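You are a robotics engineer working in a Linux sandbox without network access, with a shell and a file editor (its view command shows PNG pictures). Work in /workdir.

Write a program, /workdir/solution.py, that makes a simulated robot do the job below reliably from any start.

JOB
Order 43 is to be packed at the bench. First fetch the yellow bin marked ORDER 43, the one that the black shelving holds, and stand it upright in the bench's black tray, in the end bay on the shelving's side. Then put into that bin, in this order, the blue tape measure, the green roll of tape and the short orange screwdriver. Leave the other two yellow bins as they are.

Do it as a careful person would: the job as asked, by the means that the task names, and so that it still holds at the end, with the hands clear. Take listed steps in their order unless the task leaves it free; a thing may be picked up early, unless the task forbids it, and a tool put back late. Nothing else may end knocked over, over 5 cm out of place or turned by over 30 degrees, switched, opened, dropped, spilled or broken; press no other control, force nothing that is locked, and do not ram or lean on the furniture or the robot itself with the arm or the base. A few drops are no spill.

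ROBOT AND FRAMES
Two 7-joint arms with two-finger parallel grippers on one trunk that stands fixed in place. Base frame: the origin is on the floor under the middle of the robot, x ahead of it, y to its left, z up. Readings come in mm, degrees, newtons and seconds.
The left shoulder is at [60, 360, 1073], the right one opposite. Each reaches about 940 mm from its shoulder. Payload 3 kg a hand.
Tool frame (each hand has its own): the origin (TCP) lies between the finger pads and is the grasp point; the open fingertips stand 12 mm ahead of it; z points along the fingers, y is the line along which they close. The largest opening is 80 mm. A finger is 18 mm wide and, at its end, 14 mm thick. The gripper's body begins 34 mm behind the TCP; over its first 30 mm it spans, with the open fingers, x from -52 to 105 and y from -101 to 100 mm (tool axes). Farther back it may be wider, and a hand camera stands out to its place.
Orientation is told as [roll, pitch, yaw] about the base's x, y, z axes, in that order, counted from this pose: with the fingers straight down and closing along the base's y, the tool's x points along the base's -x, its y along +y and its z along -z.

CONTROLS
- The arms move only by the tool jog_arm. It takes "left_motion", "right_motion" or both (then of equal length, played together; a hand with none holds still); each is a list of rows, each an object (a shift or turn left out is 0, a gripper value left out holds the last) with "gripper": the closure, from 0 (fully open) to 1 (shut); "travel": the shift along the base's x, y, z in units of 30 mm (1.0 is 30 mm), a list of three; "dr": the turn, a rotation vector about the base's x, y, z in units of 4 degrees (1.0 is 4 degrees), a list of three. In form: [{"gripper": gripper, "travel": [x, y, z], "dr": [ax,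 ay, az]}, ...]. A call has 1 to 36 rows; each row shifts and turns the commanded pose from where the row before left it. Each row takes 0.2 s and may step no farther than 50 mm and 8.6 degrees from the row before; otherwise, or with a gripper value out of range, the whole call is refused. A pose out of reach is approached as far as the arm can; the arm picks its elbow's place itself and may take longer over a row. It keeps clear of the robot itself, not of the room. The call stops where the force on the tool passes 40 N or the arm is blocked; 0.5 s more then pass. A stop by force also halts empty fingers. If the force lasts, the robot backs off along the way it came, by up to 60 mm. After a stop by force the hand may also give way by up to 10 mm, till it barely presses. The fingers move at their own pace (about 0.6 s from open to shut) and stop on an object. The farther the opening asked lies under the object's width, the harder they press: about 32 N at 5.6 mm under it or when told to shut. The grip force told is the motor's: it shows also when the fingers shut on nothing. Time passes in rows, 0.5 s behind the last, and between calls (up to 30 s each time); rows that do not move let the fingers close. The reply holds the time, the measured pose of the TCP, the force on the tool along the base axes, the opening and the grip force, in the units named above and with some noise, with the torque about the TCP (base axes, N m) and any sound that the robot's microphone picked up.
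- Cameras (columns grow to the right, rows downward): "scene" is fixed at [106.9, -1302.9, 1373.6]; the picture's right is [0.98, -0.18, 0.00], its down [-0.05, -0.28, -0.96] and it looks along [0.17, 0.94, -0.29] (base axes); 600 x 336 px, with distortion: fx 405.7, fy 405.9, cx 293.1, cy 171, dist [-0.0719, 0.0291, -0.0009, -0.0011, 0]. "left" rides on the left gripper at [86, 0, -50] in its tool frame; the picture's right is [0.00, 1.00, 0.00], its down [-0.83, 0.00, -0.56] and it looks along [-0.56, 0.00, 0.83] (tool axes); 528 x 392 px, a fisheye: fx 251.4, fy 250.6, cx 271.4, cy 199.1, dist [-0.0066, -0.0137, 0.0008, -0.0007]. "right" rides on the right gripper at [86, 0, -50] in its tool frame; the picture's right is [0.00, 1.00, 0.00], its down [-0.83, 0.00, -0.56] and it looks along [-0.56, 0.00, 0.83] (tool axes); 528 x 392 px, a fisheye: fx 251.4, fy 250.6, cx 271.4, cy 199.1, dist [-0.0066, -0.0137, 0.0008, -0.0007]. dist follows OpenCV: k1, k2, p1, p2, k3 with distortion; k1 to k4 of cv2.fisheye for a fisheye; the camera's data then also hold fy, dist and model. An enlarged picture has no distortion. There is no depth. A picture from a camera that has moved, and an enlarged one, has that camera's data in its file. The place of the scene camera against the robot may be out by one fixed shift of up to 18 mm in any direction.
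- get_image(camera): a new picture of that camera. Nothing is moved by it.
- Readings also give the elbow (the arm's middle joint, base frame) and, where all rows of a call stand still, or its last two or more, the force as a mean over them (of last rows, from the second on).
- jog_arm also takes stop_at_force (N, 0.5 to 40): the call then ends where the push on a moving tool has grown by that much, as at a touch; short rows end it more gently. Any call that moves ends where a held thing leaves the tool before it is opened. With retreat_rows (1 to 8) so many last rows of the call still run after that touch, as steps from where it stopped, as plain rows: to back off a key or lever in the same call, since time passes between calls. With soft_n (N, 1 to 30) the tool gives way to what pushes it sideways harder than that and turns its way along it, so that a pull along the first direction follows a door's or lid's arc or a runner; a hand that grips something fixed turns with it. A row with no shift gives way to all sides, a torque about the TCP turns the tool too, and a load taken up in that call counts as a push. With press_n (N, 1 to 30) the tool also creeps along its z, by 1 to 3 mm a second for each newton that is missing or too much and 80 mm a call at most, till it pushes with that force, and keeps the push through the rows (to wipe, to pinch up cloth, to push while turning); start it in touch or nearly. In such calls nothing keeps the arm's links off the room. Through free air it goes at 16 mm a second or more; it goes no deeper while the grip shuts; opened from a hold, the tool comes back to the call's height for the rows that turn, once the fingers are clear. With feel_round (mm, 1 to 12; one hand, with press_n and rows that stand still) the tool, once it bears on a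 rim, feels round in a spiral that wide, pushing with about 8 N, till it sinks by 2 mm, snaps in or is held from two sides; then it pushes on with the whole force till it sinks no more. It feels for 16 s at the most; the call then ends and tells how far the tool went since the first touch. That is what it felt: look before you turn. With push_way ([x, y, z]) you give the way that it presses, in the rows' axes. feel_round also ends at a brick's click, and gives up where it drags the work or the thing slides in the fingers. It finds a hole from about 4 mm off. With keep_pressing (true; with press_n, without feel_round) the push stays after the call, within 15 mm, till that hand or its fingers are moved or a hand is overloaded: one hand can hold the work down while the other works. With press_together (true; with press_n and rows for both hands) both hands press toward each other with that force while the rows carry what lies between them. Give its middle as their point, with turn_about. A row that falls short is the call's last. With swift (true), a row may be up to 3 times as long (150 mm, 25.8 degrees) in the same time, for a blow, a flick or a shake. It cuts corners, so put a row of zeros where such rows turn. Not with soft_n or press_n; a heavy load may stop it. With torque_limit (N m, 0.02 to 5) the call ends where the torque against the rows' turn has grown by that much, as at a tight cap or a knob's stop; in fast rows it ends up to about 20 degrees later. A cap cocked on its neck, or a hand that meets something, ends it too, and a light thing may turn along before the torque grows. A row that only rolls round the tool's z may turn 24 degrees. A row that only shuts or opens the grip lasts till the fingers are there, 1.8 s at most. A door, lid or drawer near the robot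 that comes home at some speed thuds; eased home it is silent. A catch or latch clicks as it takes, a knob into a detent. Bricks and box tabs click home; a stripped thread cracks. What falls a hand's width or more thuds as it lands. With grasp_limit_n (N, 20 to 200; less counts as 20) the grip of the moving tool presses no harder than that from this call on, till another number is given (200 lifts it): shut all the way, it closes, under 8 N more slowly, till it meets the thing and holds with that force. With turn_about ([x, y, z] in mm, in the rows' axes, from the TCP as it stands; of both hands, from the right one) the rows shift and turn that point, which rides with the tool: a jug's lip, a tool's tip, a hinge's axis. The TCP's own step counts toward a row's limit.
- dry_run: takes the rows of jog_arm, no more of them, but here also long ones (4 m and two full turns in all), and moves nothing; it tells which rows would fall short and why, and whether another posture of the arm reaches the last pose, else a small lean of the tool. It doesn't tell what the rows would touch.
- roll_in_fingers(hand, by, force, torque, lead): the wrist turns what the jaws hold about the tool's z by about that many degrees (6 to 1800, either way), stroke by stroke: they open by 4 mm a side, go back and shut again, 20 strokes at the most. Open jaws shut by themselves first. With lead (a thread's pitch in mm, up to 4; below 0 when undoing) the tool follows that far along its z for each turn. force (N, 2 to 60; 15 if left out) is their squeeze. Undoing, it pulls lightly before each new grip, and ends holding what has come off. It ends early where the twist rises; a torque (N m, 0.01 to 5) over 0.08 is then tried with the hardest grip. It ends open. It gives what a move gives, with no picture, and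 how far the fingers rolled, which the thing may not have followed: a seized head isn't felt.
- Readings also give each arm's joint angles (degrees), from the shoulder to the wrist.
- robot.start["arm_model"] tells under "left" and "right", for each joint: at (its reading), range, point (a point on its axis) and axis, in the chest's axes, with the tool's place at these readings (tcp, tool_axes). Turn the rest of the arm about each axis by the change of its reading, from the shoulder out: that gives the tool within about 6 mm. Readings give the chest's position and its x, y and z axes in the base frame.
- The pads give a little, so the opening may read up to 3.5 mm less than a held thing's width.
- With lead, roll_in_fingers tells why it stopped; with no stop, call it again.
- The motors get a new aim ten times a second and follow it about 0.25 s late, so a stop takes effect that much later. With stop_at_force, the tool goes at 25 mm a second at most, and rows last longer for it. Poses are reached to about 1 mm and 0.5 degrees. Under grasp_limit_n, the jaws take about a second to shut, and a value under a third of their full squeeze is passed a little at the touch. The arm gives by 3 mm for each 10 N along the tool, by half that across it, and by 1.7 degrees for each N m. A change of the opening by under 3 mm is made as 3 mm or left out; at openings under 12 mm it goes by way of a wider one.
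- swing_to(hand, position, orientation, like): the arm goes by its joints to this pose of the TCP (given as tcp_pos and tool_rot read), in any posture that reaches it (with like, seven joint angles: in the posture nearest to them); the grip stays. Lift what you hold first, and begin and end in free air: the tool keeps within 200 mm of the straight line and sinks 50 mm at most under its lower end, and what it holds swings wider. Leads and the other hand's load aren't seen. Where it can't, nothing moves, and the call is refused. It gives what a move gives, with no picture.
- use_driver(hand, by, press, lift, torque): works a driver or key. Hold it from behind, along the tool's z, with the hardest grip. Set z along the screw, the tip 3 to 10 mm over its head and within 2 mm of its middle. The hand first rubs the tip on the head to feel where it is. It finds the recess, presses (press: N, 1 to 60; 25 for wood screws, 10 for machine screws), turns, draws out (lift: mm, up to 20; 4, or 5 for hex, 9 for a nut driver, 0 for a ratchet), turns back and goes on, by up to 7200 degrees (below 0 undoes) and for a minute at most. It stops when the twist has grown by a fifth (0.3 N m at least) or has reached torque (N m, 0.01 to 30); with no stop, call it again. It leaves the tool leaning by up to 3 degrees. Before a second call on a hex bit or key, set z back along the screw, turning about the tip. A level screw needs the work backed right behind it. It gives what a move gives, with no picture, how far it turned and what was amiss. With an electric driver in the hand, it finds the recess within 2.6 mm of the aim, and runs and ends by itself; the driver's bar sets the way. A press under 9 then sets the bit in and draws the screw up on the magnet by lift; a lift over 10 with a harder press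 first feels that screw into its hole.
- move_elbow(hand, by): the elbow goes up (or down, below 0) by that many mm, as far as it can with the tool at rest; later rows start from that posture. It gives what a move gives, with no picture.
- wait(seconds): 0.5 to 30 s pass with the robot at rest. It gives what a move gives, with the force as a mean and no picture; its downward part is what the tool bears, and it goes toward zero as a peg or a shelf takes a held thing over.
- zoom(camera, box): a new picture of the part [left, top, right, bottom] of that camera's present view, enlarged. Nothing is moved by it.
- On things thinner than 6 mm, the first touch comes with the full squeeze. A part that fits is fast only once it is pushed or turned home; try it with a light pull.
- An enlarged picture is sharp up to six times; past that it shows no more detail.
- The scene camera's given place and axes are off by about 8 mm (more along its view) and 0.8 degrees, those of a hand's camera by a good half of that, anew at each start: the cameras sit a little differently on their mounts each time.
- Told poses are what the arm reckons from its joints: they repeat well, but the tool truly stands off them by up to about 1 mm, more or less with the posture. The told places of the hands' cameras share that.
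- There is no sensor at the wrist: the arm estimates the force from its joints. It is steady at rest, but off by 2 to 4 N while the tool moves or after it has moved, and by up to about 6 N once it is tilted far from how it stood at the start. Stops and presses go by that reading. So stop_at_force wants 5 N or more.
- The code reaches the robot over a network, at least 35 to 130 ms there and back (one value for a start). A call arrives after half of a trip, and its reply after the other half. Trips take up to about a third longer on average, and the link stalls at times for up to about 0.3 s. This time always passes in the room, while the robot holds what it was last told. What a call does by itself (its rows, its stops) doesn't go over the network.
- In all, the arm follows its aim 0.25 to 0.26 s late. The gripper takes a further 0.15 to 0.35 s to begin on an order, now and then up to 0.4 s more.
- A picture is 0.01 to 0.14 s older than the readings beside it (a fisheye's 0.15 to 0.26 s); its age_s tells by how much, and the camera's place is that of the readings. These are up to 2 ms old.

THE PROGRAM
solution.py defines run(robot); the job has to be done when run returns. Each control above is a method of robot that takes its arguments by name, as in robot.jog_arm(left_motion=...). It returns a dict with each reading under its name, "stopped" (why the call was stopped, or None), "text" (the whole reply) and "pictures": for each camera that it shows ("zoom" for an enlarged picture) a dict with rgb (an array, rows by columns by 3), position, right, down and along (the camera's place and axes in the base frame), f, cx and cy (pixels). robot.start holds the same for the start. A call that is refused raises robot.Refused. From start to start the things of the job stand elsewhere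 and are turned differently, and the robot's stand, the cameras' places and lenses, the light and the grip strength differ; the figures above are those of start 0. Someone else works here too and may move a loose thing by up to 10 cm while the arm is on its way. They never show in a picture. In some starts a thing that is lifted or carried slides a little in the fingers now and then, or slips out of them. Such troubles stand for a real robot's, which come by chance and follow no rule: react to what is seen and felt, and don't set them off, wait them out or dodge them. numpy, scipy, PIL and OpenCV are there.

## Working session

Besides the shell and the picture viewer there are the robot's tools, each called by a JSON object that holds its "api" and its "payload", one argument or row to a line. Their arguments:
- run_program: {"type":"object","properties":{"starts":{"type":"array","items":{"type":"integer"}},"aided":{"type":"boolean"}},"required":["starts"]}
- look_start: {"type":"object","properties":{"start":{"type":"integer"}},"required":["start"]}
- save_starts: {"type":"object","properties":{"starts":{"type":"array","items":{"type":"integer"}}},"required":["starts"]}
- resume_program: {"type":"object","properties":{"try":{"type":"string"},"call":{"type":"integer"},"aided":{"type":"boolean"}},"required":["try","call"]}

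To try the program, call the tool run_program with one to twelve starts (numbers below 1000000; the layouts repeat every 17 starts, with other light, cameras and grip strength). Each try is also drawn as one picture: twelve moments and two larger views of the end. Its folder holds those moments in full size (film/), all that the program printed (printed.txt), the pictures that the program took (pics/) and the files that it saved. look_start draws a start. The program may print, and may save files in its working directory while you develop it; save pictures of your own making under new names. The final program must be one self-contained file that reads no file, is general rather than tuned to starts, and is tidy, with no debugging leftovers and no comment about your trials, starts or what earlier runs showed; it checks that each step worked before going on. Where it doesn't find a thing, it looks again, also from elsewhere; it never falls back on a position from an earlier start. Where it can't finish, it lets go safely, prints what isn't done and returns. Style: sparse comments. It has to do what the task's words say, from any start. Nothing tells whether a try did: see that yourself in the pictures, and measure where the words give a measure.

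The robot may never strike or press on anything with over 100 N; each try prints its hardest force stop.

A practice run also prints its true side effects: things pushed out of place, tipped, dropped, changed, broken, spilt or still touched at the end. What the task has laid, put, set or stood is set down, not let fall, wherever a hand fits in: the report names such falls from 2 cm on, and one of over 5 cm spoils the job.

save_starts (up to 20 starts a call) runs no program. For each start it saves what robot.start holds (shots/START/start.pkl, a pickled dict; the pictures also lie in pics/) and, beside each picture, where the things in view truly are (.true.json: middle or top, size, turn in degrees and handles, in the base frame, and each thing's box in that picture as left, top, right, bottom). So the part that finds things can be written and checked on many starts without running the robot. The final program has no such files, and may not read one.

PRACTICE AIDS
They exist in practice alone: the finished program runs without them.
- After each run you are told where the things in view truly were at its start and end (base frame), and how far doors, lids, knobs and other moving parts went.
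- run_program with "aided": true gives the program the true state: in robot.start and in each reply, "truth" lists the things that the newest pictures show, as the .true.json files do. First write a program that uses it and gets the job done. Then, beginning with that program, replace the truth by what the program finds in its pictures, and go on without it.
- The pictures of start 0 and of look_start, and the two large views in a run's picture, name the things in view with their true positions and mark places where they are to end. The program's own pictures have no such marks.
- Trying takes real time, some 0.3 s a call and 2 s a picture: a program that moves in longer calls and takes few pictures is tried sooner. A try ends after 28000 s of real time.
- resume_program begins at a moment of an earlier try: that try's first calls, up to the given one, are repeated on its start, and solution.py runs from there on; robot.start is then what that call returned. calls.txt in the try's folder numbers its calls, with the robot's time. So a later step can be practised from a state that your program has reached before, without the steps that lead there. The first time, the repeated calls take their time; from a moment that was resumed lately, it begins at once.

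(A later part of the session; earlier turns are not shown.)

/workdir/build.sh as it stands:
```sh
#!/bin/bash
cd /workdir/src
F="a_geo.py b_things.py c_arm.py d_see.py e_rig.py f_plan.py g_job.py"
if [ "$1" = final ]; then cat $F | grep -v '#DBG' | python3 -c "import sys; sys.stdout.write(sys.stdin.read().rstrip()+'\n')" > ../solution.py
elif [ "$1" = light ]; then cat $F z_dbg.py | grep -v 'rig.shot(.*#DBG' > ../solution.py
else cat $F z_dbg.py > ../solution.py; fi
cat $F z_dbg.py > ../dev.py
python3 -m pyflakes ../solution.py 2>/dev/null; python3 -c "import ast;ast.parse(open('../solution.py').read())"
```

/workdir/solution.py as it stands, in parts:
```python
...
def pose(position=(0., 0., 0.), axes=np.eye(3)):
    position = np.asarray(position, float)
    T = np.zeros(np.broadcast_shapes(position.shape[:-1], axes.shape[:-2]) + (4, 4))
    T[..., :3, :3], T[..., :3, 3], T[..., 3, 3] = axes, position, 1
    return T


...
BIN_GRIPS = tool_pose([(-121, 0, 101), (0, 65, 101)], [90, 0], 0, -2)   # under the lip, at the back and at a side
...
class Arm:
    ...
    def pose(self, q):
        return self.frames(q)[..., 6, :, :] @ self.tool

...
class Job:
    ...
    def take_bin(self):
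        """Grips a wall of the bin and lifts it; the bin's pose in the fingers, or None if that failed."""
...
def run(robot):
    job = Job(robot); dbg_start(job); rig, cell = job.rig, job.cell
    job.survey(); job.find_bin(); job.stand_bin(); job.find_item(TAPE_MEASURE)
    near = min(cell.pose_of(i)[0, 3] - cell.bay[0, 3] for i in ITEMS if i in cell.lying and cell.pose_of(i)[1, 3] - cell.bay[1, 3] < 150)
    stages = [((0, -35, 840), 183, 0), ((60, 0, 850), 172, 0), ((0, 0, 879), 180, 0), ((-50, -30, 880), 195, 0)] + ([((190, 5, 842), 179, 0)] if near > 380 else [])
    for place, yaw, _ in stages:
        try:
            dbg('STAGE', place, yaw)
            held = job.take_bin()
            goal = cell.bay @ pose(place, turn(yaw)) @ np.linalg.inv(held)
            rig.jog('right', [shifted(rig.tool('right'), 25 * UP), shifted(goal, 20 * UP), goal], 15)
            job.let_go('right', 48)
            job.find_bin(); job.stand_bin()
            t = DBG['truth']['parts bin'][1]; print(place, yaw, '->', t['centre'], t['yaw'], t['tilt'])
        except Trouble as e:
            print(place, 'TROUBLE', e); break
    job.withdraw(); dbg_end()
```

```bash
cd /workdir; cat src/d_see.py src/e_rig.py
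```

```text
# ---------------------------------------------------------------- seeing

# hue from, hue to, the same where the picture is overexposed, least saturation in shade and in light, least chroma
COLOURS = {'yellow': (32, 66, 66, .62, .2, 16), 'blue': (216, 248, 248, .38, .18, 15),
           'green': (85, 165, 165, .35, .2, 14), 'orange': (6, 30, 46, .55, .3, 35)}


def camera_frame(picture):
    return pose(picture['position'], np.column_stack([picture[axis] for axis in ('right', 'down', 'along')]))


def mount_pose(error):
    return pose(error[:3], Rotation.from_rotvec(error[3:6], degrees=True).as_matrix())


def to_pixels(picture, points):
    """Projects points that are given in the camera's axes."""
    x, y, z = np.moveaxis(points, -1, 0)
    if picture.get('model') == 'fisheye':
        aside = np.hypot(x, y) + 1e-9
        angle = np.arctan2(aside, z)
        scale = angle * np.polyval([*picture['dist'][::-1], 1], angle ** 2) / aside
    else:
        scale = 1 / np.maximum(z, 1e-6)
    return picture['cx'] + picture['f'] * x * scale, picture['cy'] + picture.get('fy', picture['f']) * y * scale


def white_balance(rgb):
    """The gains that make the picture's bright, nearly grey parts grey, and brighten a dark camera."""
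    pixels = rgb.reshape(-1, 3) + 1.
    grey = pixels[(pixels.max(1) < 245) & (pixels.min(1) > .72 * pixels.max(1))]
    bright = grey[grey.sum(1) >= np.percentile(grey.sum(1), 85)]
    white = np.median(bright / bright.sum(1, keepdims=True), 0)
    return white.max() / white * np.clip(190 / np.percentile(pixels.max(1), 95), 1, 1.6)


def colour_mask(rgb, colour):
    first, last, last_bright, shade, light, chroma = COLOURS[colour]
    smooth = cv2.GaussianBlur(rgb.astype(np.float32), (0, 0), .7)
    hue, saturation, value = cv2.split(cv2.cvtColor(smooth, cv2.COLOR_RGB2HSV))
    last = np.interp(value, [240, 252], [last, last_bright])
    least = np.interp(value, [100, 190, 245], [shade, .6 * shade + .4 * light, light])
    inside = np.uint8((hue > first) & (hue < last) & (saturation > least) & (saturation * value > chroma))
    square = np.ones((5, 5), np.uint8)
    half_covered = value > .5 * cv2.dilate(value * inside, square)
    return cv2.erode(inside, square) | (inside & half_covered)


class View:
    """One colour of a picture, as a small pinhole camera aimed at a ball of space would see it."""

    def __init__(self, shot, colour, centre, radius, size):
        self.shot, self.size = shot, size
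        to_eye = np.linalg.inv(shot.eye())
        towards = placed(to_eye, [centre])[0]
        self.aim = pose(axes=Rotation.align_vectors([towards], [UP])[0].as_matrix())
        self.f = size / 2 * np.linalg.norm(towards) / radius
        across = (np.arange(size) - (size - 1) / 2) / self.f
        rays = np.dstack([*np.meshgrid(across, across), np.ones((size, size))]) @ self.aim[:3, :3].T
        self.rays = rays / np.linalg.norm(rays, axis=2, keepdims=True)
        u, v = np.float32(to_pixels(shot.picture, self.rays))
        mask = shot.mask(colour)
        shrink = shot.picture['f'] / self.f
        if shrink > 1.5:
            mask = cv2.GaussianBlur(mask, (0, 0), .4 * shrink)
        self.mask = cv2.remap(mask, u, v, cv2.INTER_LINEAR)
        self.open = (u > 1) & (v > 1) & (u < mask.shape[1] - 2) & (v < mask.shape[0] - 2) & (self.rays[..., 2] > .5)
        for *place, bulk in balls_at(to_eye @ shot.tool, shot.in_front):
            self.open &= self.rays @ place < np.sqrt(max(np.dot(place, place) - (bulk + 3) ** 2, 0))

    def eye(self, mount=None):
        return self.shot.eye(mount) @ self.aim

    def draw(self, things, mount=None):
        """Paints (pose, pieces) from far to near."""
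        to_eye = np.linalg.inv(self.eye(mount))
        pieces = [(placed(to_eye @ T, points), coloured) for T, parts in things for points, coloured in parts]
        canvas = np.zeros((2 * self.size, 2 * self.size), np.uint8)
        for points, coloured in sorted(pieces, key=lambda part: -part[0][0] @ part[0][0]):
            pixels = 2 * self.f * points[1:, :2] / np.maximum(points[1:, 2:], 10) + self.size - .5
            cv2.fillConvexPoly(canvas, cv2.convexHull(np.int32(np.round(pixels * 16))), 255 * coloured, shift=4)
        return cv2.resize(canvas, self.mask.shape, interpolation=cv2.INTER_AREA).astype(np.float32) / 255

    def misfit(self, things, blur, mount=None):
        wrong = cv2.GaussianBlur((self.draw(things, mount) - self.mask) * self.open, (0, 0), blur)
        stride = max(1, int(blur))
        return wrong[::stride, ::stride].ravel()

    def overlap(self, things, beside=(), mount=None):
        """The areas that drawing and picture share, that they cover together nearby, and of the whole drawing."""
        whole = self.draw(things, mount)
        free = self.open * (1 - self.draw(beside, mount))
        drawn = whole * free
        near = cv2.dilate(drawn, np.ones((self.size // 12,) * 2, np.uint8)) * free
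        return np.array([np.minimum(drawn, self.mask).sum(), np.maximum(drawn, self.mask * near).sum(), whole.sum()])

    def slide(self, T, pieces, rest_of_mask, blur):
        """The level shift that lays the drawn thing best on the picture, and how well."""
        drawn = cv2.GaussianBlur(self.draw([(T, pieces)]), (0, 0), blur)
        seen = np.float32(self.open)
        gain = (2 * cv2.filter2D(rest_of_mask, -1, drawn, borderType=cv2.BORDER_CONSTANT)
                - cv2.filter2D(.75 * seen - .75, -1, drawn ** 2, borderType=cv2.BORDER_CONSTANT) - (drawn ** 2).sum())
        _, best, _, peak = cv2.minMaxLoc(gain)
        eye = self.eye()
        local = placed(np.linalg.inv(eye), T[None, :3, 3])[0]
        ray = eye[:3, :3] @ (local / local[2] + np.r_[np.subtract(peak, self.size // 2) / self.f, 0])
        return eye[:3, 3] + ray * (T[2, 3] - eye[2, 3]) / min(ray[2], -1e-3) - T[:3, 3], best


class Shot:
    """A picture of a hand's camera; mount is that camera's error of place and aim."""

    def __init__(self, picture, tool, opening, mount, load=NO_BALLS):
        self.picture, self.tool, self.mount = picture, tool, mount
        self.in_front = np.vstack([finger_balls(opening), beads((0, -84, -54), (0, 84, -54), 22), load + [0, 0, 0, 6]])
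        self.masks = {}

    def mask(self, colour):
        if colour not in self.masks:
            self.masks[colour] = colour_mask(self.picture['rgb'], colour).astype(np.float32)
        return self.masks[colour]

    def eye(self, mount=None):
        return camera_frame(self.picture) @ mount_pose(self.mount if mount is None else mount)

    def sample(self, image, points):
        local = placed(np.linalg.inv(self.eye()), points)
        u, v = np.float32(to_pixels(self.picture, local))
        return cv2.remap(image, u, v, cv2.INTER_LINEAR) * (local[..., 2] > .45 * np.linalg.norm(local, axis=-1))

    def patches(self, colour, frame, xs, ys, height):
        """Where the colour shows on a level plane, the largest patch first."""
        points = placed(frame, np.dstack([*np.meshgrid(xs, ys), np.full((len(ys), len(xs)), height)]))
        found = self.sample(self.mask(colour), points)
        count, labels = cv2.connectedComponents(cv2.dilate(np.uint8(found > .3), np.ones((13, 13), np.uint8)))
        weights = sorted((found * (labels == label) for label in range(1, count)), key=np.sum, reverse=True)
        return [np.tensordot(weight, points) / weight.sum() for weight in weights if weight.sum() > 4]


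def descend(misfit, x, steps, blurs, stiffness=0., rounds=3):
    """Robust Gauss-Newton on blurred differences, from coarse to fine; stiffness holds x near where it began."""
    x, steps = np.array(x, float), np.array(steps, float)
    first = x.copy()
    for blur in blurs:
        for _ in range(rounds):
            wrong = misfit(x, blur)
            nudges = np.diag(steps * blur / 2)
            J = np.array([misfit(x + nudge, blur) - misfit(x - nudge, blur) for nudge in nudges]) / blur
            weighted = J / np.sqrt(1 + (wrong / .15) ** 2)
            normal = weighted @ J.T
            hold = np.diag(np.broadcast_to(stiffness, x.shape) * steps ** 2)
            step = np.linalg.solve(normal + hold + 1e-3 * np.diag(np.diag(normal)) + 1e-6 * np.eye(len(x)),
                                   weighted @ wrong + hold @ ((x - first) / steps))
            x -= steps * np.clip(step, -3 * blur, 3 * blur)
            if np.abs(step).max() < .1 * blur:
                break
    return x


def agreement(views, things, beside=(), mount=None):
    shared, together, whole = sum(view.overlap(things, beside, mount) for view in views)
    return shared / max(together, .4 * whole, 1)


def spot_at(values, floor):
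    """From x, y and yaw, and for a thing that lies propped up also its lift, pitch and roll."""
    x, y, yaw, lift, pitch, roll = np.r_[values, 0, 0, 0][:6]
    return pose((x, y, floor + lift), turn(yaw, pitch, roll))


def locate(thing, shot, place, floor, spread, yaws=range(0, 360, 15), beside=()):
    """How the thing lies within spread of the place: its spot, the index of its rest, and the fit from 0 to 1."""
    size, middle = (240, floor + 75) if thing.colour == 'yellow' else (128, floor + thing.rests[0][0][2, 3])
    reach, step = thing.radius + spread, 2.7 * thing.radius / size

    def drawn(x, rest):
        return spot_at(x, floor) @ thing.rests[rest][0], thing.pieces

    def refined(view, x, rest):
        steps = step * np.array([1, 1, 90 / thing.radius, 2, 3, 3])
        x = descend(lambda x, blur: view.misfit([*beside, drawn(x, rest)], blur),
                    x, steps[:len(x)], (6, 3, 1.5), (0, 0, 1e-4, .02, .002, .002)[:len(x)])
        return np.abs(view.misfit([*beside, drawn(x, rest)], 1)).sum(), rest, x

    wide = View(shot, thing.colour, (*place[:2], middle), reach, size)
    blur = size * thing.radius / reach / 40
    target = cv2.GaussianBlur(wide.mask * wide.open * (1 - wide.draw(beside)), (0, 0), blur)
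    guesses = []
    for rest, yaw in itertools.product(range(len(thing.rests)), yaws):
        x = np.r_[place[:2], yaw]
        for _ in range(2):
            shift, gain = wide.slide(*drawn(x, rest), target, blur)
            x[:2] = np.clip(x[:2] + shift[:2], place[:2] - reach, place[:2] + reach)
        guesses.append((gain, rest, x))
    guesses.sort(key=lambda guess: -guess[0])

    view, results = View(shot, thing.colour, (*guesses[0][2][:2], middle), 1.35 * thing.radius, size), []
    while guesses and len(results) < 6:
        _, rest, x = guesses[0]
        results.append(refined(view, x, rest))
        alike = 180 if thing is ROLL and rest == 0 else np.ptp(yaws) / 7
        guesses = [guess for guess in guesses if guess[1] != rest or abs(wrapped(guess[2][2] - x[2])) > alike]
    _, rest, x = min(results, key=lambda result: result[0])
    for _ in range(4):
        view, before = View(shot, thing.colour, (*x[:2], middle), 1.35 * thing.radius, size), x
        wrong, _, x = refined(view, x, rest)
        if np.abs(x - before)[:2].max() < 1:
            break
    if agreement([view], [drawn(x, rest)], beside) < thing.fair_fit:
        propped = min((refined(view, np.r_[x, 0, 0, 0], rest) for _, rest, x in results), key=lambda result: result[0])
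        if propped[0] < .7 * wrong:
            _, rest, x = refined(view, propped[2], propped[1])
    return spot_at(x, floor), rest, agreement([view], [drawn(x, rest)], beside)


def calibrate(shots, bins, bins_known):
    """The camera's mount error, and the poses of the standing bins, from pictures of them."""
    middle = np.mean(bins, 0)[:3, 3] + 70 * UP
    views = [View(shot, 'yellow', middle, 290, 320) for shot in shots]

    def scene(x):
        moves = np.zeros((len(bins), 3)) if bins_known else x[6:].reshape(-1, 3)
        return [(T @ spot_at(move, 0), BIN.pieces) for T, move in zip(bins, moves)]

    free = 0 if bins_known else len(bins)
    x = descend(lambda x, blur: np.concatenate([view.misfit(scene(x), blur, x[:6]) for view in views]),
                np.zeros(6 + 3 * free), [1.5] * 3 + [.25] * 3 + [1.5, 1.5, .6] * free, (6, 3, 1.5, 1),
                [.05] * 3 + [8] * 3 + [0] * 3 * free)
    return x[:6], [T for T, _ in scene(x)], agreement(views, scene(x), mount=x[:6])


# ---------------------------------------------------------------- the robot

class Rig:
    """The robot's controls, in poses."""

    def __init__(self, robot):
        self.robot, self.state = robot, robot.start
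        self.arms = {hand: Arm(robot.start, hand) for hand in OTHER}
        self.cameras = {hand: np.linalg.inv(self.tool(hand)) @ camera_frame(robot.start['pictures'][hand])
                        for hand in OTHER}
        self.gains = {hand: white_balance(robot.start['pictures'][hand]['rgb']) for hand in OTHER}
        self.mounts = {hand: np.zeros(6) for hand in OTHER}

    def joints(self, hand):
        return np.array(self.state[f'{hand}_joint angles'])

    def tool(self, hand):
        axes = Rotation.from_euler('xyz', self.state[f'{hand}_tool_rot'], degrees=True).as_matrix()
        return pose(self.state[f'{hand}_tcp_pos'], axes @ DOWN)

    def opening(self, hand):
        return self.state[f'{hand}_grip_width']

    def play(self, hand, rows, **options):
        for first in range(0, len(rows), 36):
            self.state = self.robot.jog_arm(**{f'{hand}_motion': rows[first:first + 36]}, **options)
            if self.state['stopped']:
                return False
        return True

    def jog(self, hand, goals, step=20., touch=None):
        """Goes straight to the goal, or to several in turn; False if it was stopped on the way."""
        stations, rows = [self.tool(hand), *np.reshape(goals, (-1, 4, 4))], []
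        for now, goal in zip(stations, stations[1:]):
            shift, swing = (goal - now)[:3, 3], rotation_between(now, goal)
            count = int(np.ceil(max(np.linalg.norm(shift) / step, np.linalg.norm(swing) / 4, 1)))
            rows += [{'travel': (shift / count / 30).tolist(), 'dr': (swing / count / 4).tolist()}] * count
        return self.play(hand, rows, **({'stop_at_force': touch} if touch else {}))

    def swing(self, hand, q, halvings=2):
        """Goes by the joints to the posture; False if it was stopped or ended elsewhere."""
        goal = self.arms[hand].pose(q)
        angles = Rotation.from_matrix(goal[:3, :3] @ DOWN).as_euler('xyz', degrees=True)
        try:
            self.state = self.robot.swing_to(hand=hand, position=goal[:3, 3].tolist(),
                                             orientation=angles.tolist(), like=q.tolist())
        except self.robot.Refused:
            if halvings:
                return self.swing(hand, (self.joints(hand) + q) / 2, halvings - 1) and self.swing(hand, q, halvings - 1)
            self.jog(hand, goal)
        return not self.state['stopped'] and distance(self.tool(hand), goal) < 20

    def grip(self, hand, opening):
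        self.play(hand, [{'gripper': float(np.clip(1 - opening / 80, 0, 1))}] * 3)

    def shot(self, hand, load=NO_BALLS):
        self.state = self.robot.wait(seconds=.5)
        picture = self.robot.get_image(camera=hand)['pictures'][hand]
        picture = dict(picture, rgb=np.minimum(picture['rgb'] * self.gains[hand], 255))
        return Shot(picture, self.tool(hand), self.opening(hand), self.mounts[hand], load)
```

```bash
cd /workdir; cat src/f_plan.py; cat ev.sh; ./ev.sh runs/030* 2>&1 | cut -c1-200 | head -50
```

```text
# ---------------------------------------------------------------- the workplace and the ways through it

HOVER = 90.     # how far before a grasp the hand stops to look
LOOSE = 12.     # how far the fingers open to let go inside the bin
BAY_LIMITS = 165, 82, TRAY + BIN_TOP + 10


@dataclass
class Pick:
    hand: str
    hover: np.ndarray   # the posture from which the fingers go in
    grasp: np.ndarray   # the tool's pose
    held: np.ndarray    # the thing's pose in the shut fingers
    width: float
    direct: bool        # whether the thing can go into the bin in this grip
    cost: float


class Cell:
    """What is known of the workplace, and plans for it."""

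    def __init__(self, rig):
        self.rig = rig
        self.bay = None
        self.other_bins = []
        self.lying = {}     # thing: (spot, index of its rest)

    def pose_of(self, thing):
        spot, rest = self.lying[thing]
        return spot @ thing.rests[rest][0]

    def in_bay(self, thing):
        corners = block(*BIN_OUTLINE[0]) if thing is BIN else [(0, 0, 0)]
        return (np.abs(placed(np.linalg.inv(self.bay) @ self.pose_of(thing), corners)) < BAY_LIMITS).all()

    def bin_on_shelf(self):
        return BIN not in self.lying or self.pose_of(BIN)[2, 3] > (TRAY + SHELF) / 2

    def on_bench(self, spot):
        """Whether the spot is on the bench and outside the bin."""
        x, y, _ = (spot - self.bay)[:3, 3]
        in_bin = np.abs(np.linalg.inv(self.pose_of(BIN)) @ spot)[:2, 3] < (120, 64)
        return x < 505 and y > -105 and not in_bin.all()

    def bay_point(self, x, y, z):
        return placed(self.bay, [(x, y, z)])[0]

    def floor_under(self, point):
        x, y, _ = point - self.bay[:3, 3]
        return max((b[2] for a, b in TOPS if a[0] < x < b[0] and a[1] < y < b[1]), default=DECK)

    def gaps(self, balls, skip=None):
        """How far the balls are from the things around and from the tops below."""
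        boxes, tops = [box for T in self.other_bins for box in boxes_at(T, BIN_OUTLINE)], []
        if self.bay is not None:
            boxes += boxes_at(self.bay, FITTINGS)
            tops += boxes_at(self.bay, TOPS)
        if BIN in self.lying and skip is not BIN:
            boxes += boxes_at(self.pose_of(BIN), BIN_WALLS)
        items = [balls_at(self.pose_of(item), item.balls) for item in ITEMS if item in self.lying and item is not skip]
        around = np.minimum(box_gaps(balls, boxes), ball_gaps(balls, np.vstack([NO_BALLS, *items])))
        return around.min(-1), box_gaps(balls, tops).min(-1)

    def room(self, hand, q, tool_balls, skip=None, other_arm=NO_BALLS):
        arm = self.rig.arms[hand]
        tool = balls_at(arm.pose(q), tool_balls)
        balls = np.concatenate([arm.balls(q)[..., 3:, :] + [0, 0, 0, 10], tool], -2)
        around, below = self.gaps(balls, skip)
        own = ball_gaps(tool, beads(arm.shoulder - [0, 0, 300], arm.shoulder, 90)).min(-1)
        return np.min([around, own, ball_gaps(balls, other_arm).min(-1)], 0), below

    def way(self, hand, goal, tool_balls, skip=None):
        """Postures that lead to the goal, as low and directly as the room allows."""
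        arm, start = self.rig.arms[hand], self.rig.joints(hand)
        ends, other = arm.pose(np.array([start, goal])), OTHER[hand]
        other_arm = np.vstack([self.rig.arms[other].balls(self.rig.joints(other)) + [0, 0, 0, 20],
                               balls_at(self.rig.tool(other), beads((0, -60, -60), (0, 60, -60), 100))])
        wanted = min(30., .8 * np.min(self.room(hand, np.array([start, goal]), tool_balls, skip, other_arm)) - 1)
        legs = int(np.ceil(max(np.abs(goal - start).max() / 70, distance(*ends) / 250, .1)))
        line = np.linspace(start, goal, legs + 1)
        first, last = ends[:, :3, 3]
        best = -np.inf, None
        # The hand is raised and drawn in on its way, and does its turning over the whole of it or a part.
        detours = itertools.product((0, 40, 80, 130, 200, 300), (0, 70, 150), ((0, 1), (.7, 1), (0, .3)))
        for lift, pull, part in sorted(detours, key=lambda way: way[0] + way[1] / 2 - 20 * np.ptp(way[2])):
            places = first + np.linspace(*part, legs + 1)[:, None] * (last - first)
            inward = (arm.shoulder + [300, 0, 0] - places) * [1, 1, 0]
            places += pull * inward / np.maximum(np.linalg.norm(inward, axis=1, keepdims=True), 150)
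            places[:, 2] = np.maximum(places[:, 2], min(first[2], last[2]) + lift)
            way = np.vstack([start, arm.solve(line, pose(places, arm.pose(line)[:, :3, :3]), 12, SWING_BEND)[0], goal])
            way = way[np.r_[True, np.abs(np.diff(way[:-1], axis=0)).max(1) > 3, True]]
            if len(way) > 2 and np.abs(way[-1] - way[-2]).max() < 3:
                way = np.delete(way, -2, 0)
            dense = np.vstack([np.linspace(a, b, int(np.abs(b - a).max() / 2.5) + 3) for a, b in zip(way, way[1:])])
            room = np.min(self.room(hand, dense, tool_balls, skip, other_arm))
            if room > best[0]:
                best = room, way[1:]
            if room >= wanted:
                break
        if best[0] < min(wanted, 6.):
            raise Trouble(f'no free way for the {hand} arm')
        return best[1]

    def posture(self, hand, goals, tool_balls, costs=0., skip=None, least=25.):
        """The best free posture for any of the goals."""
        arm = self.rig.arms[hand]
        q, index = arm.postures(goals)
        if len(q):
            room = np.minimum(*self.room(hand, q, tool_balls, skip))
            cost = (np.broadcast_to(costs, len(goals))[index] + arm.strain(q) + np.maximum(least + 25 - room, 0) / 10
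                    + np.abs(q - self.rig.joints(hand)).max(1) / 100 + 1e3 * ((room < least) | (q[:, 3] < SWING_BEND)))
            if cost.min() < 1e3:
                return q[cost.argmin()]
        raise Trouble(f'no free posture for the {hand} arm')

    def outlook(self, hand, point, yaws, pitches, distances, opening=80):
        """A posture in which the camera looks at the point; earlier values are preferred."""
        yaw, pitch, away = grid(yaws, pitches, distances)
        camera = self.rig.cameras[hand]
        goals = tool_pose((0, 0, 0), yaw, pitch)
        goals[:, :3, 3] = point - placed(goals, (camera[:3, 3] + away[:, None] * camera[:3, 2])[:, None])[:, 0]
        order = grid(*(range(len(values)) for values in (yaws, pitches, distances))).sum(0)
        return self.posture(hand, goals, hand_balls(opening), order)

    def approaches(self, hand, grasps, costs, tool_balls, skip):
        """The cheapest grasp that the arm can go straight into: its index, the posture before it, its cost."""
        arm, best = self.rig.arms[hand], (None, None, np.inf)
        order = np.argsort(costs)
        for chunk in np.array_split(order, len(order) // 100 + 1):
            if not len(chunk) or costs[chunk[0]] > best[2]:
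                break
            q, index = arm.postures(grasps[chunk])
            if not len(q):
                continue
            index = chunk[index]
            way, good = arm.follow(q, backed(grasps[index], HOVER))
            around, below = np.min(self.room(hand, way, tool_balls, skip), -1)
            stay = np.abs(way[:, -1] - self.rig.joints(hand)).max(1)
            cost = (costs[index] + arm.strain(way).max(1) + np.maximum(25 - around, 0) ** 2 / 40
                    + np.minimum(stay, 30) / 15 + stay / 200)
            stretched = way[:, -1, 3] < SWING_BEND - 8 * (stay < 25)
            cost[~good | stretched | (around < 4) | (below < 2)] = np.inf
            if cost.min() < best[2]:
                best = index[cost.argmin()], way[cost.argmin(), -1], cost.min()
        return best

    def pick(self, hand, item, direct):
        """The best way for this hand to take the item: fit for the bin if direct, else any."""
        spot, rest = self.lying[item]
        T, holds = self.pose_of(item), np.array(item.rests[rest][1], float)
        holds = holds[holds[:, 5] > 0] if direct else holds
        least, best, most = item.pitches
        skews = [0] if direct or len(holds) > 12 else np.arange(-50, 51, 10)
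        pitches = np.arange(least, most + 1, 5) if direct else np.arange(-30, 51, 10)
        which, skew, pitch, roll = grid(range(len(holds)), skews, pitches, [0] if direct else range(-16, 17, 8))
        x, height, yaw, width, cost, _ = holds[which.astype(int)].T
        places = np.c_[x, 0 * x, height + np.abs(roll) / 2]
        seat = pose(np.negative(item.seat))
        grasps = spot @ tool_pose(places, yaw + skew, pitch, roll) @ seat
        slack = ball_gaps(balls_at(grasps, hand_balls(80)), balls_at(T, item.balls)).min(-1)
        around, below = self.gaps(balls_at(grasps, hand_balls(80)), item)
        cost = cost + (skew / 12) ** 2 + np.abs(roll) / 2 + ((pitch - best) / 18) ** 2 + np.maximum(8 - slack, 0)
        usable = np.flatnonzero((slack > 2.5) & (around > 4) & (below > 2))
        index, hover, total = self.approaches(hand, grasps[usable], cost[usable], hand_balls(80), item)
        if index is None:
            return None
        k = usable[index]
        square = spot @ tool_pose(places[k], yaw[k], pitch[k], roll[k]) @ seat
        return Pick(hand, hover, grasps[k], np.linalg.inv(square) @ T, width[k], direct, total)

    def best_pick(self, item, hand_there=None):
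        """A grip that suits the bin if one is easy; the left hand goes on with an item once it has come for it."""
        begun = hand_there == 'left' and self.pick('left', item, False)
        if begun:
            return begun
        direct = self.pick('right', item, True)
        if direct and direct.cost < 14:
            return direct
        picks = [pick for pick in (self.pick(hand, item, False) for hand in OTHER) if pick]
        if direct and not any(pick.cost < direct.cost - 6 for pick in picks):
            return direct
        if not picks:
            raise Trouble(f'the {item.name} lies where no hand can take it')
        return min(picks, key=lambda pick: pick.cost)

    def handover(self, item, pick):
        """Where on the deck to set the held item so that the right hand can take it for the bin."""
        spot, rest = self.lying[item]
        grasp = self.pose_of(item) @ np.linalg.inv(pick.held)
        x, y, spin = grid((270, 310, 350), np.arange(150, 400, 40), np.arange(-180, 180, 30))
        spots = pose(placed(self.bay, np.c_[x, y, np.full(len(x), DECK)]), turn(spin + heading(spot)))
        goals = spots @ np.linalg.inv(spot) @ grasp
        around = self.gaps(balls_at(goals, np.vstack([hand_balls(80), balls_at(pick.held, item.balls)])), item)[0]
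        cost = np.abs(spin) / 60 + distance(spots, spot) / 150 + np.maximum(45 - around, 0) / 4
        tried = 0
        try:
            for k in np.argsort(cost):
                index, hover, total = self.approaches(pick.hand, goals[[k]], cost[[k]], hand_balls(80), item)
                if index is None or total > cost[k] + 6 + tried / 10:
                    continue
                self.lying[item] = spots[k], rest
                onward = self.pick('right', item, True)
                if onward and onward.cost < 7 + tried / 5 and onward.hover[3] > SWING_BEND + 8:
                    return goals[k], hover, spots[k]
                tried += 1
        finally:
            self.lying[item] = spot, rest
        raise Trouble(f'no place to hand the {item.name} over')

    def gate(self, above, tool_balls):
        """A low posture behind the tray with the hand turned as over the bin, and the pose to rise to from there."""
        arm = self.rig.arms['right']
        rise = shifted(above, (self.bay_point(225, 20, 0) - above[:3, 3]) * [1, 1, 0])
        x, y, under = grid((225, 250, 275), (20, 60, 100), (0, 35, 70, 100))
        gates = shifted(above, placed(self.bay, np.c_[x, y, above[2, 3] - under]) - above[:3, 3])
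        over_tray = arm.follow(self.posture('right', above[None], tool_balls, least=10)[None], rise[None])[0][:, -1]
        way, good = arm.follow(over_tray.repeat(len(gates), 0), gates)
        room = np.min(self.room('right', way, tool_balls), (0, 2))
        cost = np.maximum(35 - room, 0) / 4 + arm.strain(way[:, -1]) - under / 15
        cost[~good | (room < 10) | (way[:, -1, 3] < SWING_BEND)] = np.inf
        if np.isinf(cost.min()):
            raise Trouble('no free way to the bin')
        return way[cost.argmin(), -1], rise

    def drop(self, item, pick, slot):
        """The tool's poses over the bin and lowest in it, and how far above the lowest the item should touch."""
        T = self.pose_of(BIN)
        side = np.sign(T[1, 1])
        along, pitch, aside, height = grid([slot, slot - 13], np.arange(0, 31, 2.5), range(-4, 37, 2), range(32, 80, 2))
        goals = T @ tool_pose(np.c_[along, -side * aside, height], 90 * side, pitch)
        walls = boxes_at(T, BIN_WALLS)
        load = balls_at(goals @ pick.held, item.balls)
        hand = balls_at(shifted(goals, 4 * UP), hand_balls(min(pick.width + LOOSE, 80)))
        gap = (load[..., 2] - load[..., 3]).min(-1) - T[2, 3] - BIN_FLOOR
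        room = np.minimum(box_gaps(hand, walls).min(-1), box_gaps(load, walls).min(-1) + 2)
        lean = np.degrees(np.arccos(np.abs((goals @ pick.held)[:, 2, :3]).max(-1).clip(0, 1)))
        cost = np.abs(gap + 6) / 2 + np.maximum(9 - room, 0) ** 2 / 8 + 1e3 * (room < 4)
        cost += lean / (2 if item is TAPE_MEASURE else 4) + (slot - along) / 8
        best = cost.argmin()
        if cost[best] >= 1e3:
            raise Trouble(f'the {item.name} does not fit into the bin as it is held')
        inward = side * T[:3, 1] * min(aside[best], 16)
        return shifted(goals[best], inward + (BIN_TOP + 35 - gap[best]) * UP), goals[best], -gap[best]


#!/bin/bash
for d in "$@"; do echo "== $d"; grep -hE 'LOST|lost|failed|>>|REFUSED|missing \([a-z]|err \[ *-?[0-9]{2}|err \[.* -?[0-9]{2}\.[0-9]*\]|handover' $d/dbg.txt | grep -v TOUCH | sed 's/; the commanded.*//' | cut -c1-150; done
== runs/030_start239
[132s c78] seen bin [ 533.5 -298.1  833.6] 175.0 rest 0 fit 0.97 err [  6.5 -10.1] 1.0 tilt 10
[218s c125] seen bin [ 553.  -263.   823.2] 171.9 rest 0 fit 0.95 err [11. -5.] -0.1 tilt 7
== runs/030_start243
```

```bash
cd /workdir; python3 - <<'E'
s=open('solution.py').read()
s=s.replace("< 150)\n    stages = [((0, -35, 840), 183, 0), ((60, 0, 850), 172, 0), ((0, 0, 879), 180, 0), ((-50, -30, 880), 195, 0)] + ([((190, 5, 842), 179, 0)] if near > 380 else [])","< 150) if 0 else 999\n    stages = [((190, 5, 842), 179, 0), ((120, 5, 850), 185, 0)]")
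open('solution.py','w').write(s)
E
tail -18 solution.py | head -6
```

```text
def run(robot):
    job = Job(robot); dbg_start(job); rig, cell = job.rig, job.cell
    job.survey(); job.find_bin(); job.stand_bin(); job.find_item(TAPE_MEASURE)
    near = min(cell.pose_of(i)[0, 3] - cell.bay[0, 3] for i in ITEMS if i in cell.lying and cell.pose_of(i)[1, 3] - cell.bay[1, 3] < 150) if 0 else 999
    stages = [((190, 5, 842), 179, 0), ((120, 5, 850), 185, 0)]
```

{"api": "run_program", "payload": {
  "starts": [243],
  "aided": true
}}

```text
start 243: the program ran to its end; ended at 120 s after 68 calls; force stops 0; side effects: tablet is still touched; picture: runs/031_start243/film.png
truly, at the start (base frame, mm): parts bin middle [120.0, -833.0, 1061.0], turned -179.0 degrees; right tray bay top [433.0, -306.0, 814.0], turned -90.0 degrees; tape measure middle [889.0, -129.0, 859.0], turned -168.0 degrees; insulating tape middle [905.0, 129.0, 835.0], turned 24.0 degrees; stubby screwdriver middle [810.0, -50.0, 842.0], turned 81.0 degrees
truly, at the end (base frame, mm): parts bin middle [622.0, -301.0, 903.0], turned 89.0 degrees; right tray bay top [433.0, -306.0, 814.0], turned -90.0 degrees; tape measure middle [889.0, -129.0, 859.0], turned -168.0 degrees; yellow bin top [636.0, -301.0, 844.0], turned 89.0 degrees; insulating tape middle [905.0, 129.0, 835.0], turned 24.0 degrees; stubby screwdriver middle [810.0, -50.0, 842.0], turned 81.0 degrees; rugged tablet middle [880.0, -348.0, 1023.0], turned -90.0 degrees; clamp lever middle [830.0, -408.0, 930.0], turned to 0.0 degrees (shut 0.0, open 75.0); tablet holder middle [874.0, -349.0, 912.0], slid to -0.0 (shut 0.0, open 60.0); parts bin middle [419.0, -134.0, 877.0], turned -89.0 degrees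; tare key middle [273.0, 550.0, 869.0], slid to -0.0 (shut 0.0, open 2.0)
truly, parts that move: tare key slides from 0 (shut) to 2 (open) mm: -0 at the start, -0 to -0 on the way, -0 at the end; clamp lever turns from 0 (shut) to 75 (open) degrees: 0 at the start, 0 to 0 on the way, 0 at the end; tablet holder slides from 0 (shut) to 60 (open) mm: -0 at the start, -0 to -0 on the way, -0 at the end
(190, 5, 842) TROUBLE the bin was not found
The right hand could not be taken clear: no free way for the right arm.
```

View /workdir/runs/031_start243/film.png

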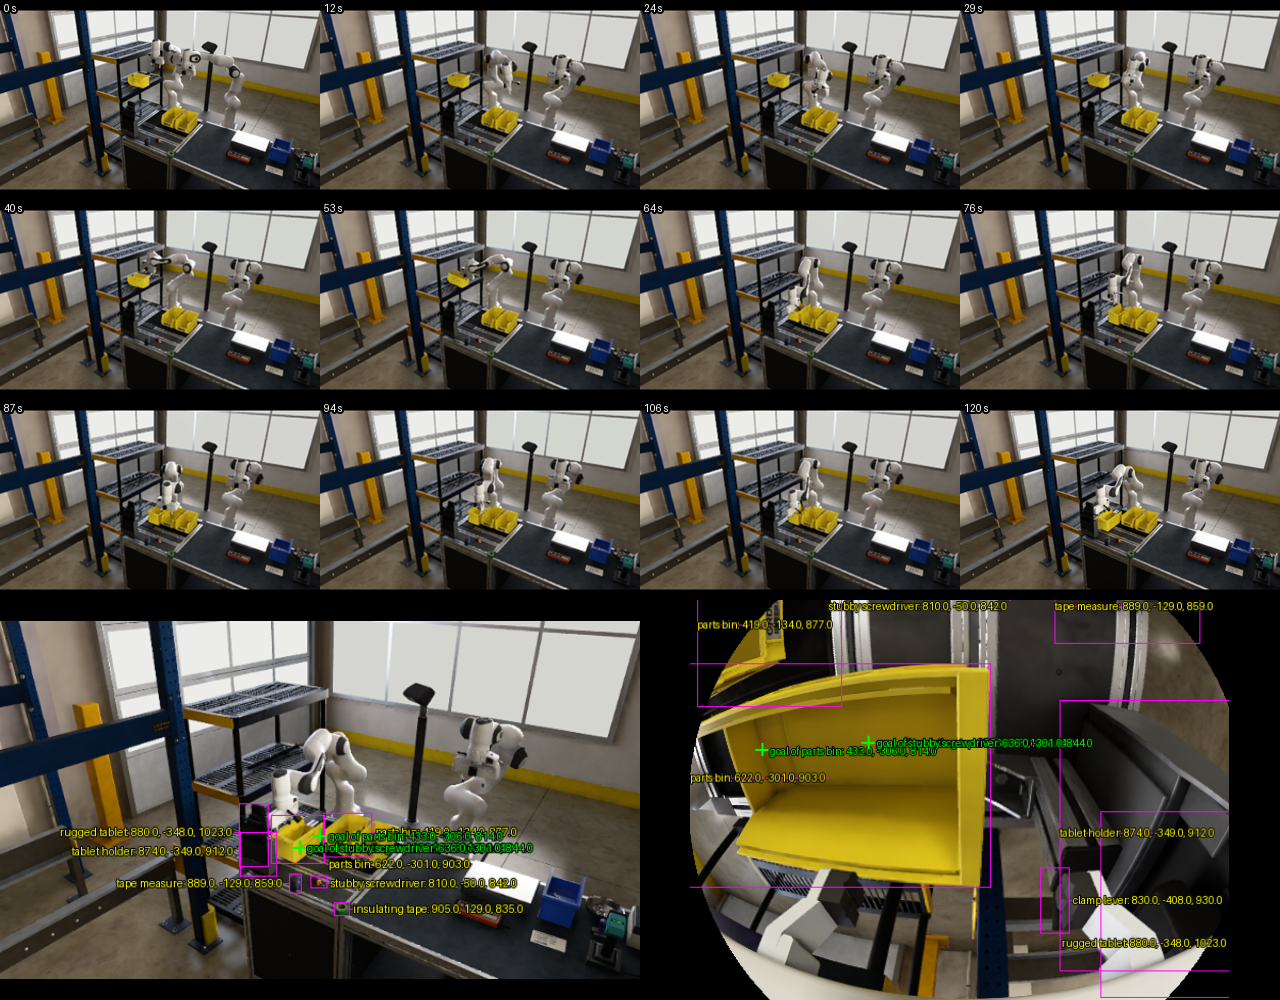

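```bash
cd /workdir; tail -30 runs/031_start243/dbg.txt | cut -c1-220; tail -14 runs/031_start243/calls.txt | cut -c1-250
```

```text
[9s c6] pair [409.6 -53.7 814. ] 0.03 0.97
[24s c18] mount right [ 3.4  3.9  8.4 -0.5  0.1 -0.6] 0.98
[24s c18] bay [ 433.  -304.6    0. ] (([ 419.4 -132.4  814. ] 1.31) ([419.5  34.1 814. ] 0.77))
[34s c23] seen bin [ 121.1 -831.4  998. ] -89.0 rest 0 fit 0.97 err [1.1 1.6] -0.0 tilt 0
[37s c24] bin grasp 0.00 10.00 [  1.  -0. -12.]
[42s c28] seen bin [ 121.6 -831.1  998. ] -89.1 rest 0 fit 0.98 err [1.6 1.9] -0.1 tilt 0
[42s c28] bin grasp 0.00 10.00 [  0.9  -0.  -12. ]
[45s c31] seen bin [ 121.6 -831.3  998. ] -89.0 rest 0 fit 0.98 err [1.6 1.7] -0.0 tilt 0
[45s c31] bin grasp 0.00 10.00 [  1.  -0. -12.]
[53s c34] bin grip 2.80 30.30
[66s c41] >> jog_arm stopped in row 10 (right hand): TOUCH; 
[68s c41] lowered right above goal [ 0.1 -0.1 11.2] expected 10
[82s c49] seen bin [ 433.2 -301.7  814. ] -179.5 rest 0 fit 0.98 err [0.2 2.3] 0.5 tilt 0
[88s c53] seen tape measure [ 888.3 -126.4  826. ] -168.7 rest 0 fit 0.72 err [-0.7  2.6] -0.7 tilt 1
[88s c53] seen roll of tape [902.3 130.4 826. ] 13.7 rest 0 fit 0.84 err [-2.7  1.4] -0.0 tilt 0
[88s c53] seen screwdriver [809.4 -49.1 826. ] 79.1 rest 0 fit 0.81 err [-0.6  0.9] -1.9 tilt 0
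[88s c53] STAGE (190 5 842) 179
[88s c53] bin grasp 0.00 0.00 [-89.5   0.   -2. ]
[96s c57] seen bin [ 433.9 -303.3  814. ] -179.7 rest 0 fit 0.98 err [0.9 0.7] 0.3 tilt 0
[96s c57] bin grasp 0.00 0.00 [-89.7   0.   -2. ]
[100s c60] seen bin [ 433.8 -303.5  814. ] -179.7 rest 0 fit 0.97 err [0.8 0.5] 0.3 tilt 0
[100s c60] bin grasp 0.00 0.00 [-89.7   0.   -2. ]
[108s c63] bin grip 2.80 30.20
[120s c68] cpu 13.72
55 95.4 s swing_to
56 96.5 s wait
57 96.6 s get_image
58 98.8 s jog_arm
59 99.9 s wait
60 100.0 s get_image
61 102.6 s jog_arm
62 105.8 s jog_arm
63 107.8 s jog_arm
64 109.8 s jog_arm
65 114.0 s jog_arm
66 115.8 s jog_arm
67 118.0 s jog_arm
68 119.7 s jog_arm
```

```bash
cd /workdir; python3 - <<'E'
s=open('solution.py').read()
s=s.replace("            held = job.take_bin()\n            goal = cell.bay @ pose(place","            keep = BIN_GRIPS.copy(); BIN_GRIPS[0] = keep[1]\n            held = job.take_bin(); BIN_GRIPS[:] = keep\n            goal = cell.bay @ pose(place")
open('solution.py','w').write(s)
E
tail -18 solution.py
```

```text
def run(robot):
    job = Job(robot); dbg_start(job); rig, cell = job.rig, job.cell
    job.survey(); job.find_bin(); job.stand_bin(); job.find_item(TAPE_MEASURE)
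    near = min(cell.pose_of(i)[0, 3] - cell.bay[0, 3] for i in ITEMS if i in cell.lying and cell.pose_of(i)[1, 3] - cell.bay[1, 3] < 150) if 0 else 999
    stages = [((190, 5, 842), 179, 0), ((120, 5, 850), 185, 0)]
    for place, yaw, _ in stages:
        try:
            dbg('STAGE', place, yaw)
            keep = BIN_GRIPS.copy(); BIN_GRIPS[0] = keep[1]
            held = job.take_bin(); BIN_GRIPS[:] = keep
            goal = cell.bay @ pose(place, turn(yaw)) @ np.linalg.inv(held)
            rig.jog('right', [shifted(rig.tool('right'), 25 * UP), shifted(goal, 20 * UP), goal], 15)
            job.let_go('right', 48)
            job.find_bin(); job.stand_bin()
            t = DBG['truth']['parts bin'][1]; print(place, yaw, '->', t['centre'], t['yaw'], t['tilt'])
        except Trouble as e:
            print(place, 'TROUBLE', e); break
    job.withdraw(); dbg_end()
```

{"api": "run_program", "payload": {
  "starts": [243],
  "aided": true
}}

```text
start 243: the program ran to its end; ended at 245 s after 138 calls; force stops 0; side effects: none; picture: runs/032_start243/film.png
truly, at the start (base frame, mm): parts bin middle [120.0, -833.0, 1061.0], turned -179.0 degrees; right tray bay top [433.0, -306.0, 814.0], turned -90.0 degrees; tape measure middle [889.0, -129.0, 859.0], turned -168.0 degrees; insulating tape middle [905.0, 129.0, 835.0], turned 24.0 degrees; stubby screwdriver middle [810.0, -50.0, 842.0], turned 81.0 degrees
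truly, at the end (base frame, mm): parts bin middle [433.0, -304.0, 877.0], turned 90.0 degrees; right tray bay top [433.0, -306.0, 814.0], turned -90.0 degrees; tape measure middle [889.0, -129.0, 859.0], turned -168.0 degrees; yellow bin top [446.0, -304.0, 818.0], turned 90.0 degrees; insulating tape middle [905.0, 129.0, 835.0], turned 24.0 degrees; stubby screwdriver middle [810.0, -50.0, 842.0], turned 81.0 degrees; tare key middle [273.0, 550.0, 869.0], slid to -0.0 (shut 0.0, open 2.0)
truly, parts that move: tare key slides from 0 (shut) to 2 (open) mm: -0 at the start, -0 to -0 on the way, -0 at the end; clamp lever turns from 0 (shut) to 75 (open) degrees: 0 at the start, 0 to 0 on the way, 0 at the end; tablet holder slides from 0 (shut) to 60 (open) mm: -0 at the start, -0 to -0 on the way, -0 at the end
(190, 5, 842) 179 -> [433.0, -303.0, 877.0] 90.0 0
(120, 5, 850) 185 -> [433.0, -304.0, 877.0] 90.0 0
```

```bash
cd /workdir; ./ev.sh runs/032*; ./build.sh light
```

```text
== runs/032_start243
[206s c119] seen bin [ 553.6 -305.6  829.7] -170.2 rest 0 fit 0.96 err [14.6 -0.6] 0.8 tilt 9
[210s c122] seen bin [ 554.8 -307.2  827. ] -170.9 rest 0 fit 0.95 err [15.8 -2.2] 0.1 tilt 9
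```

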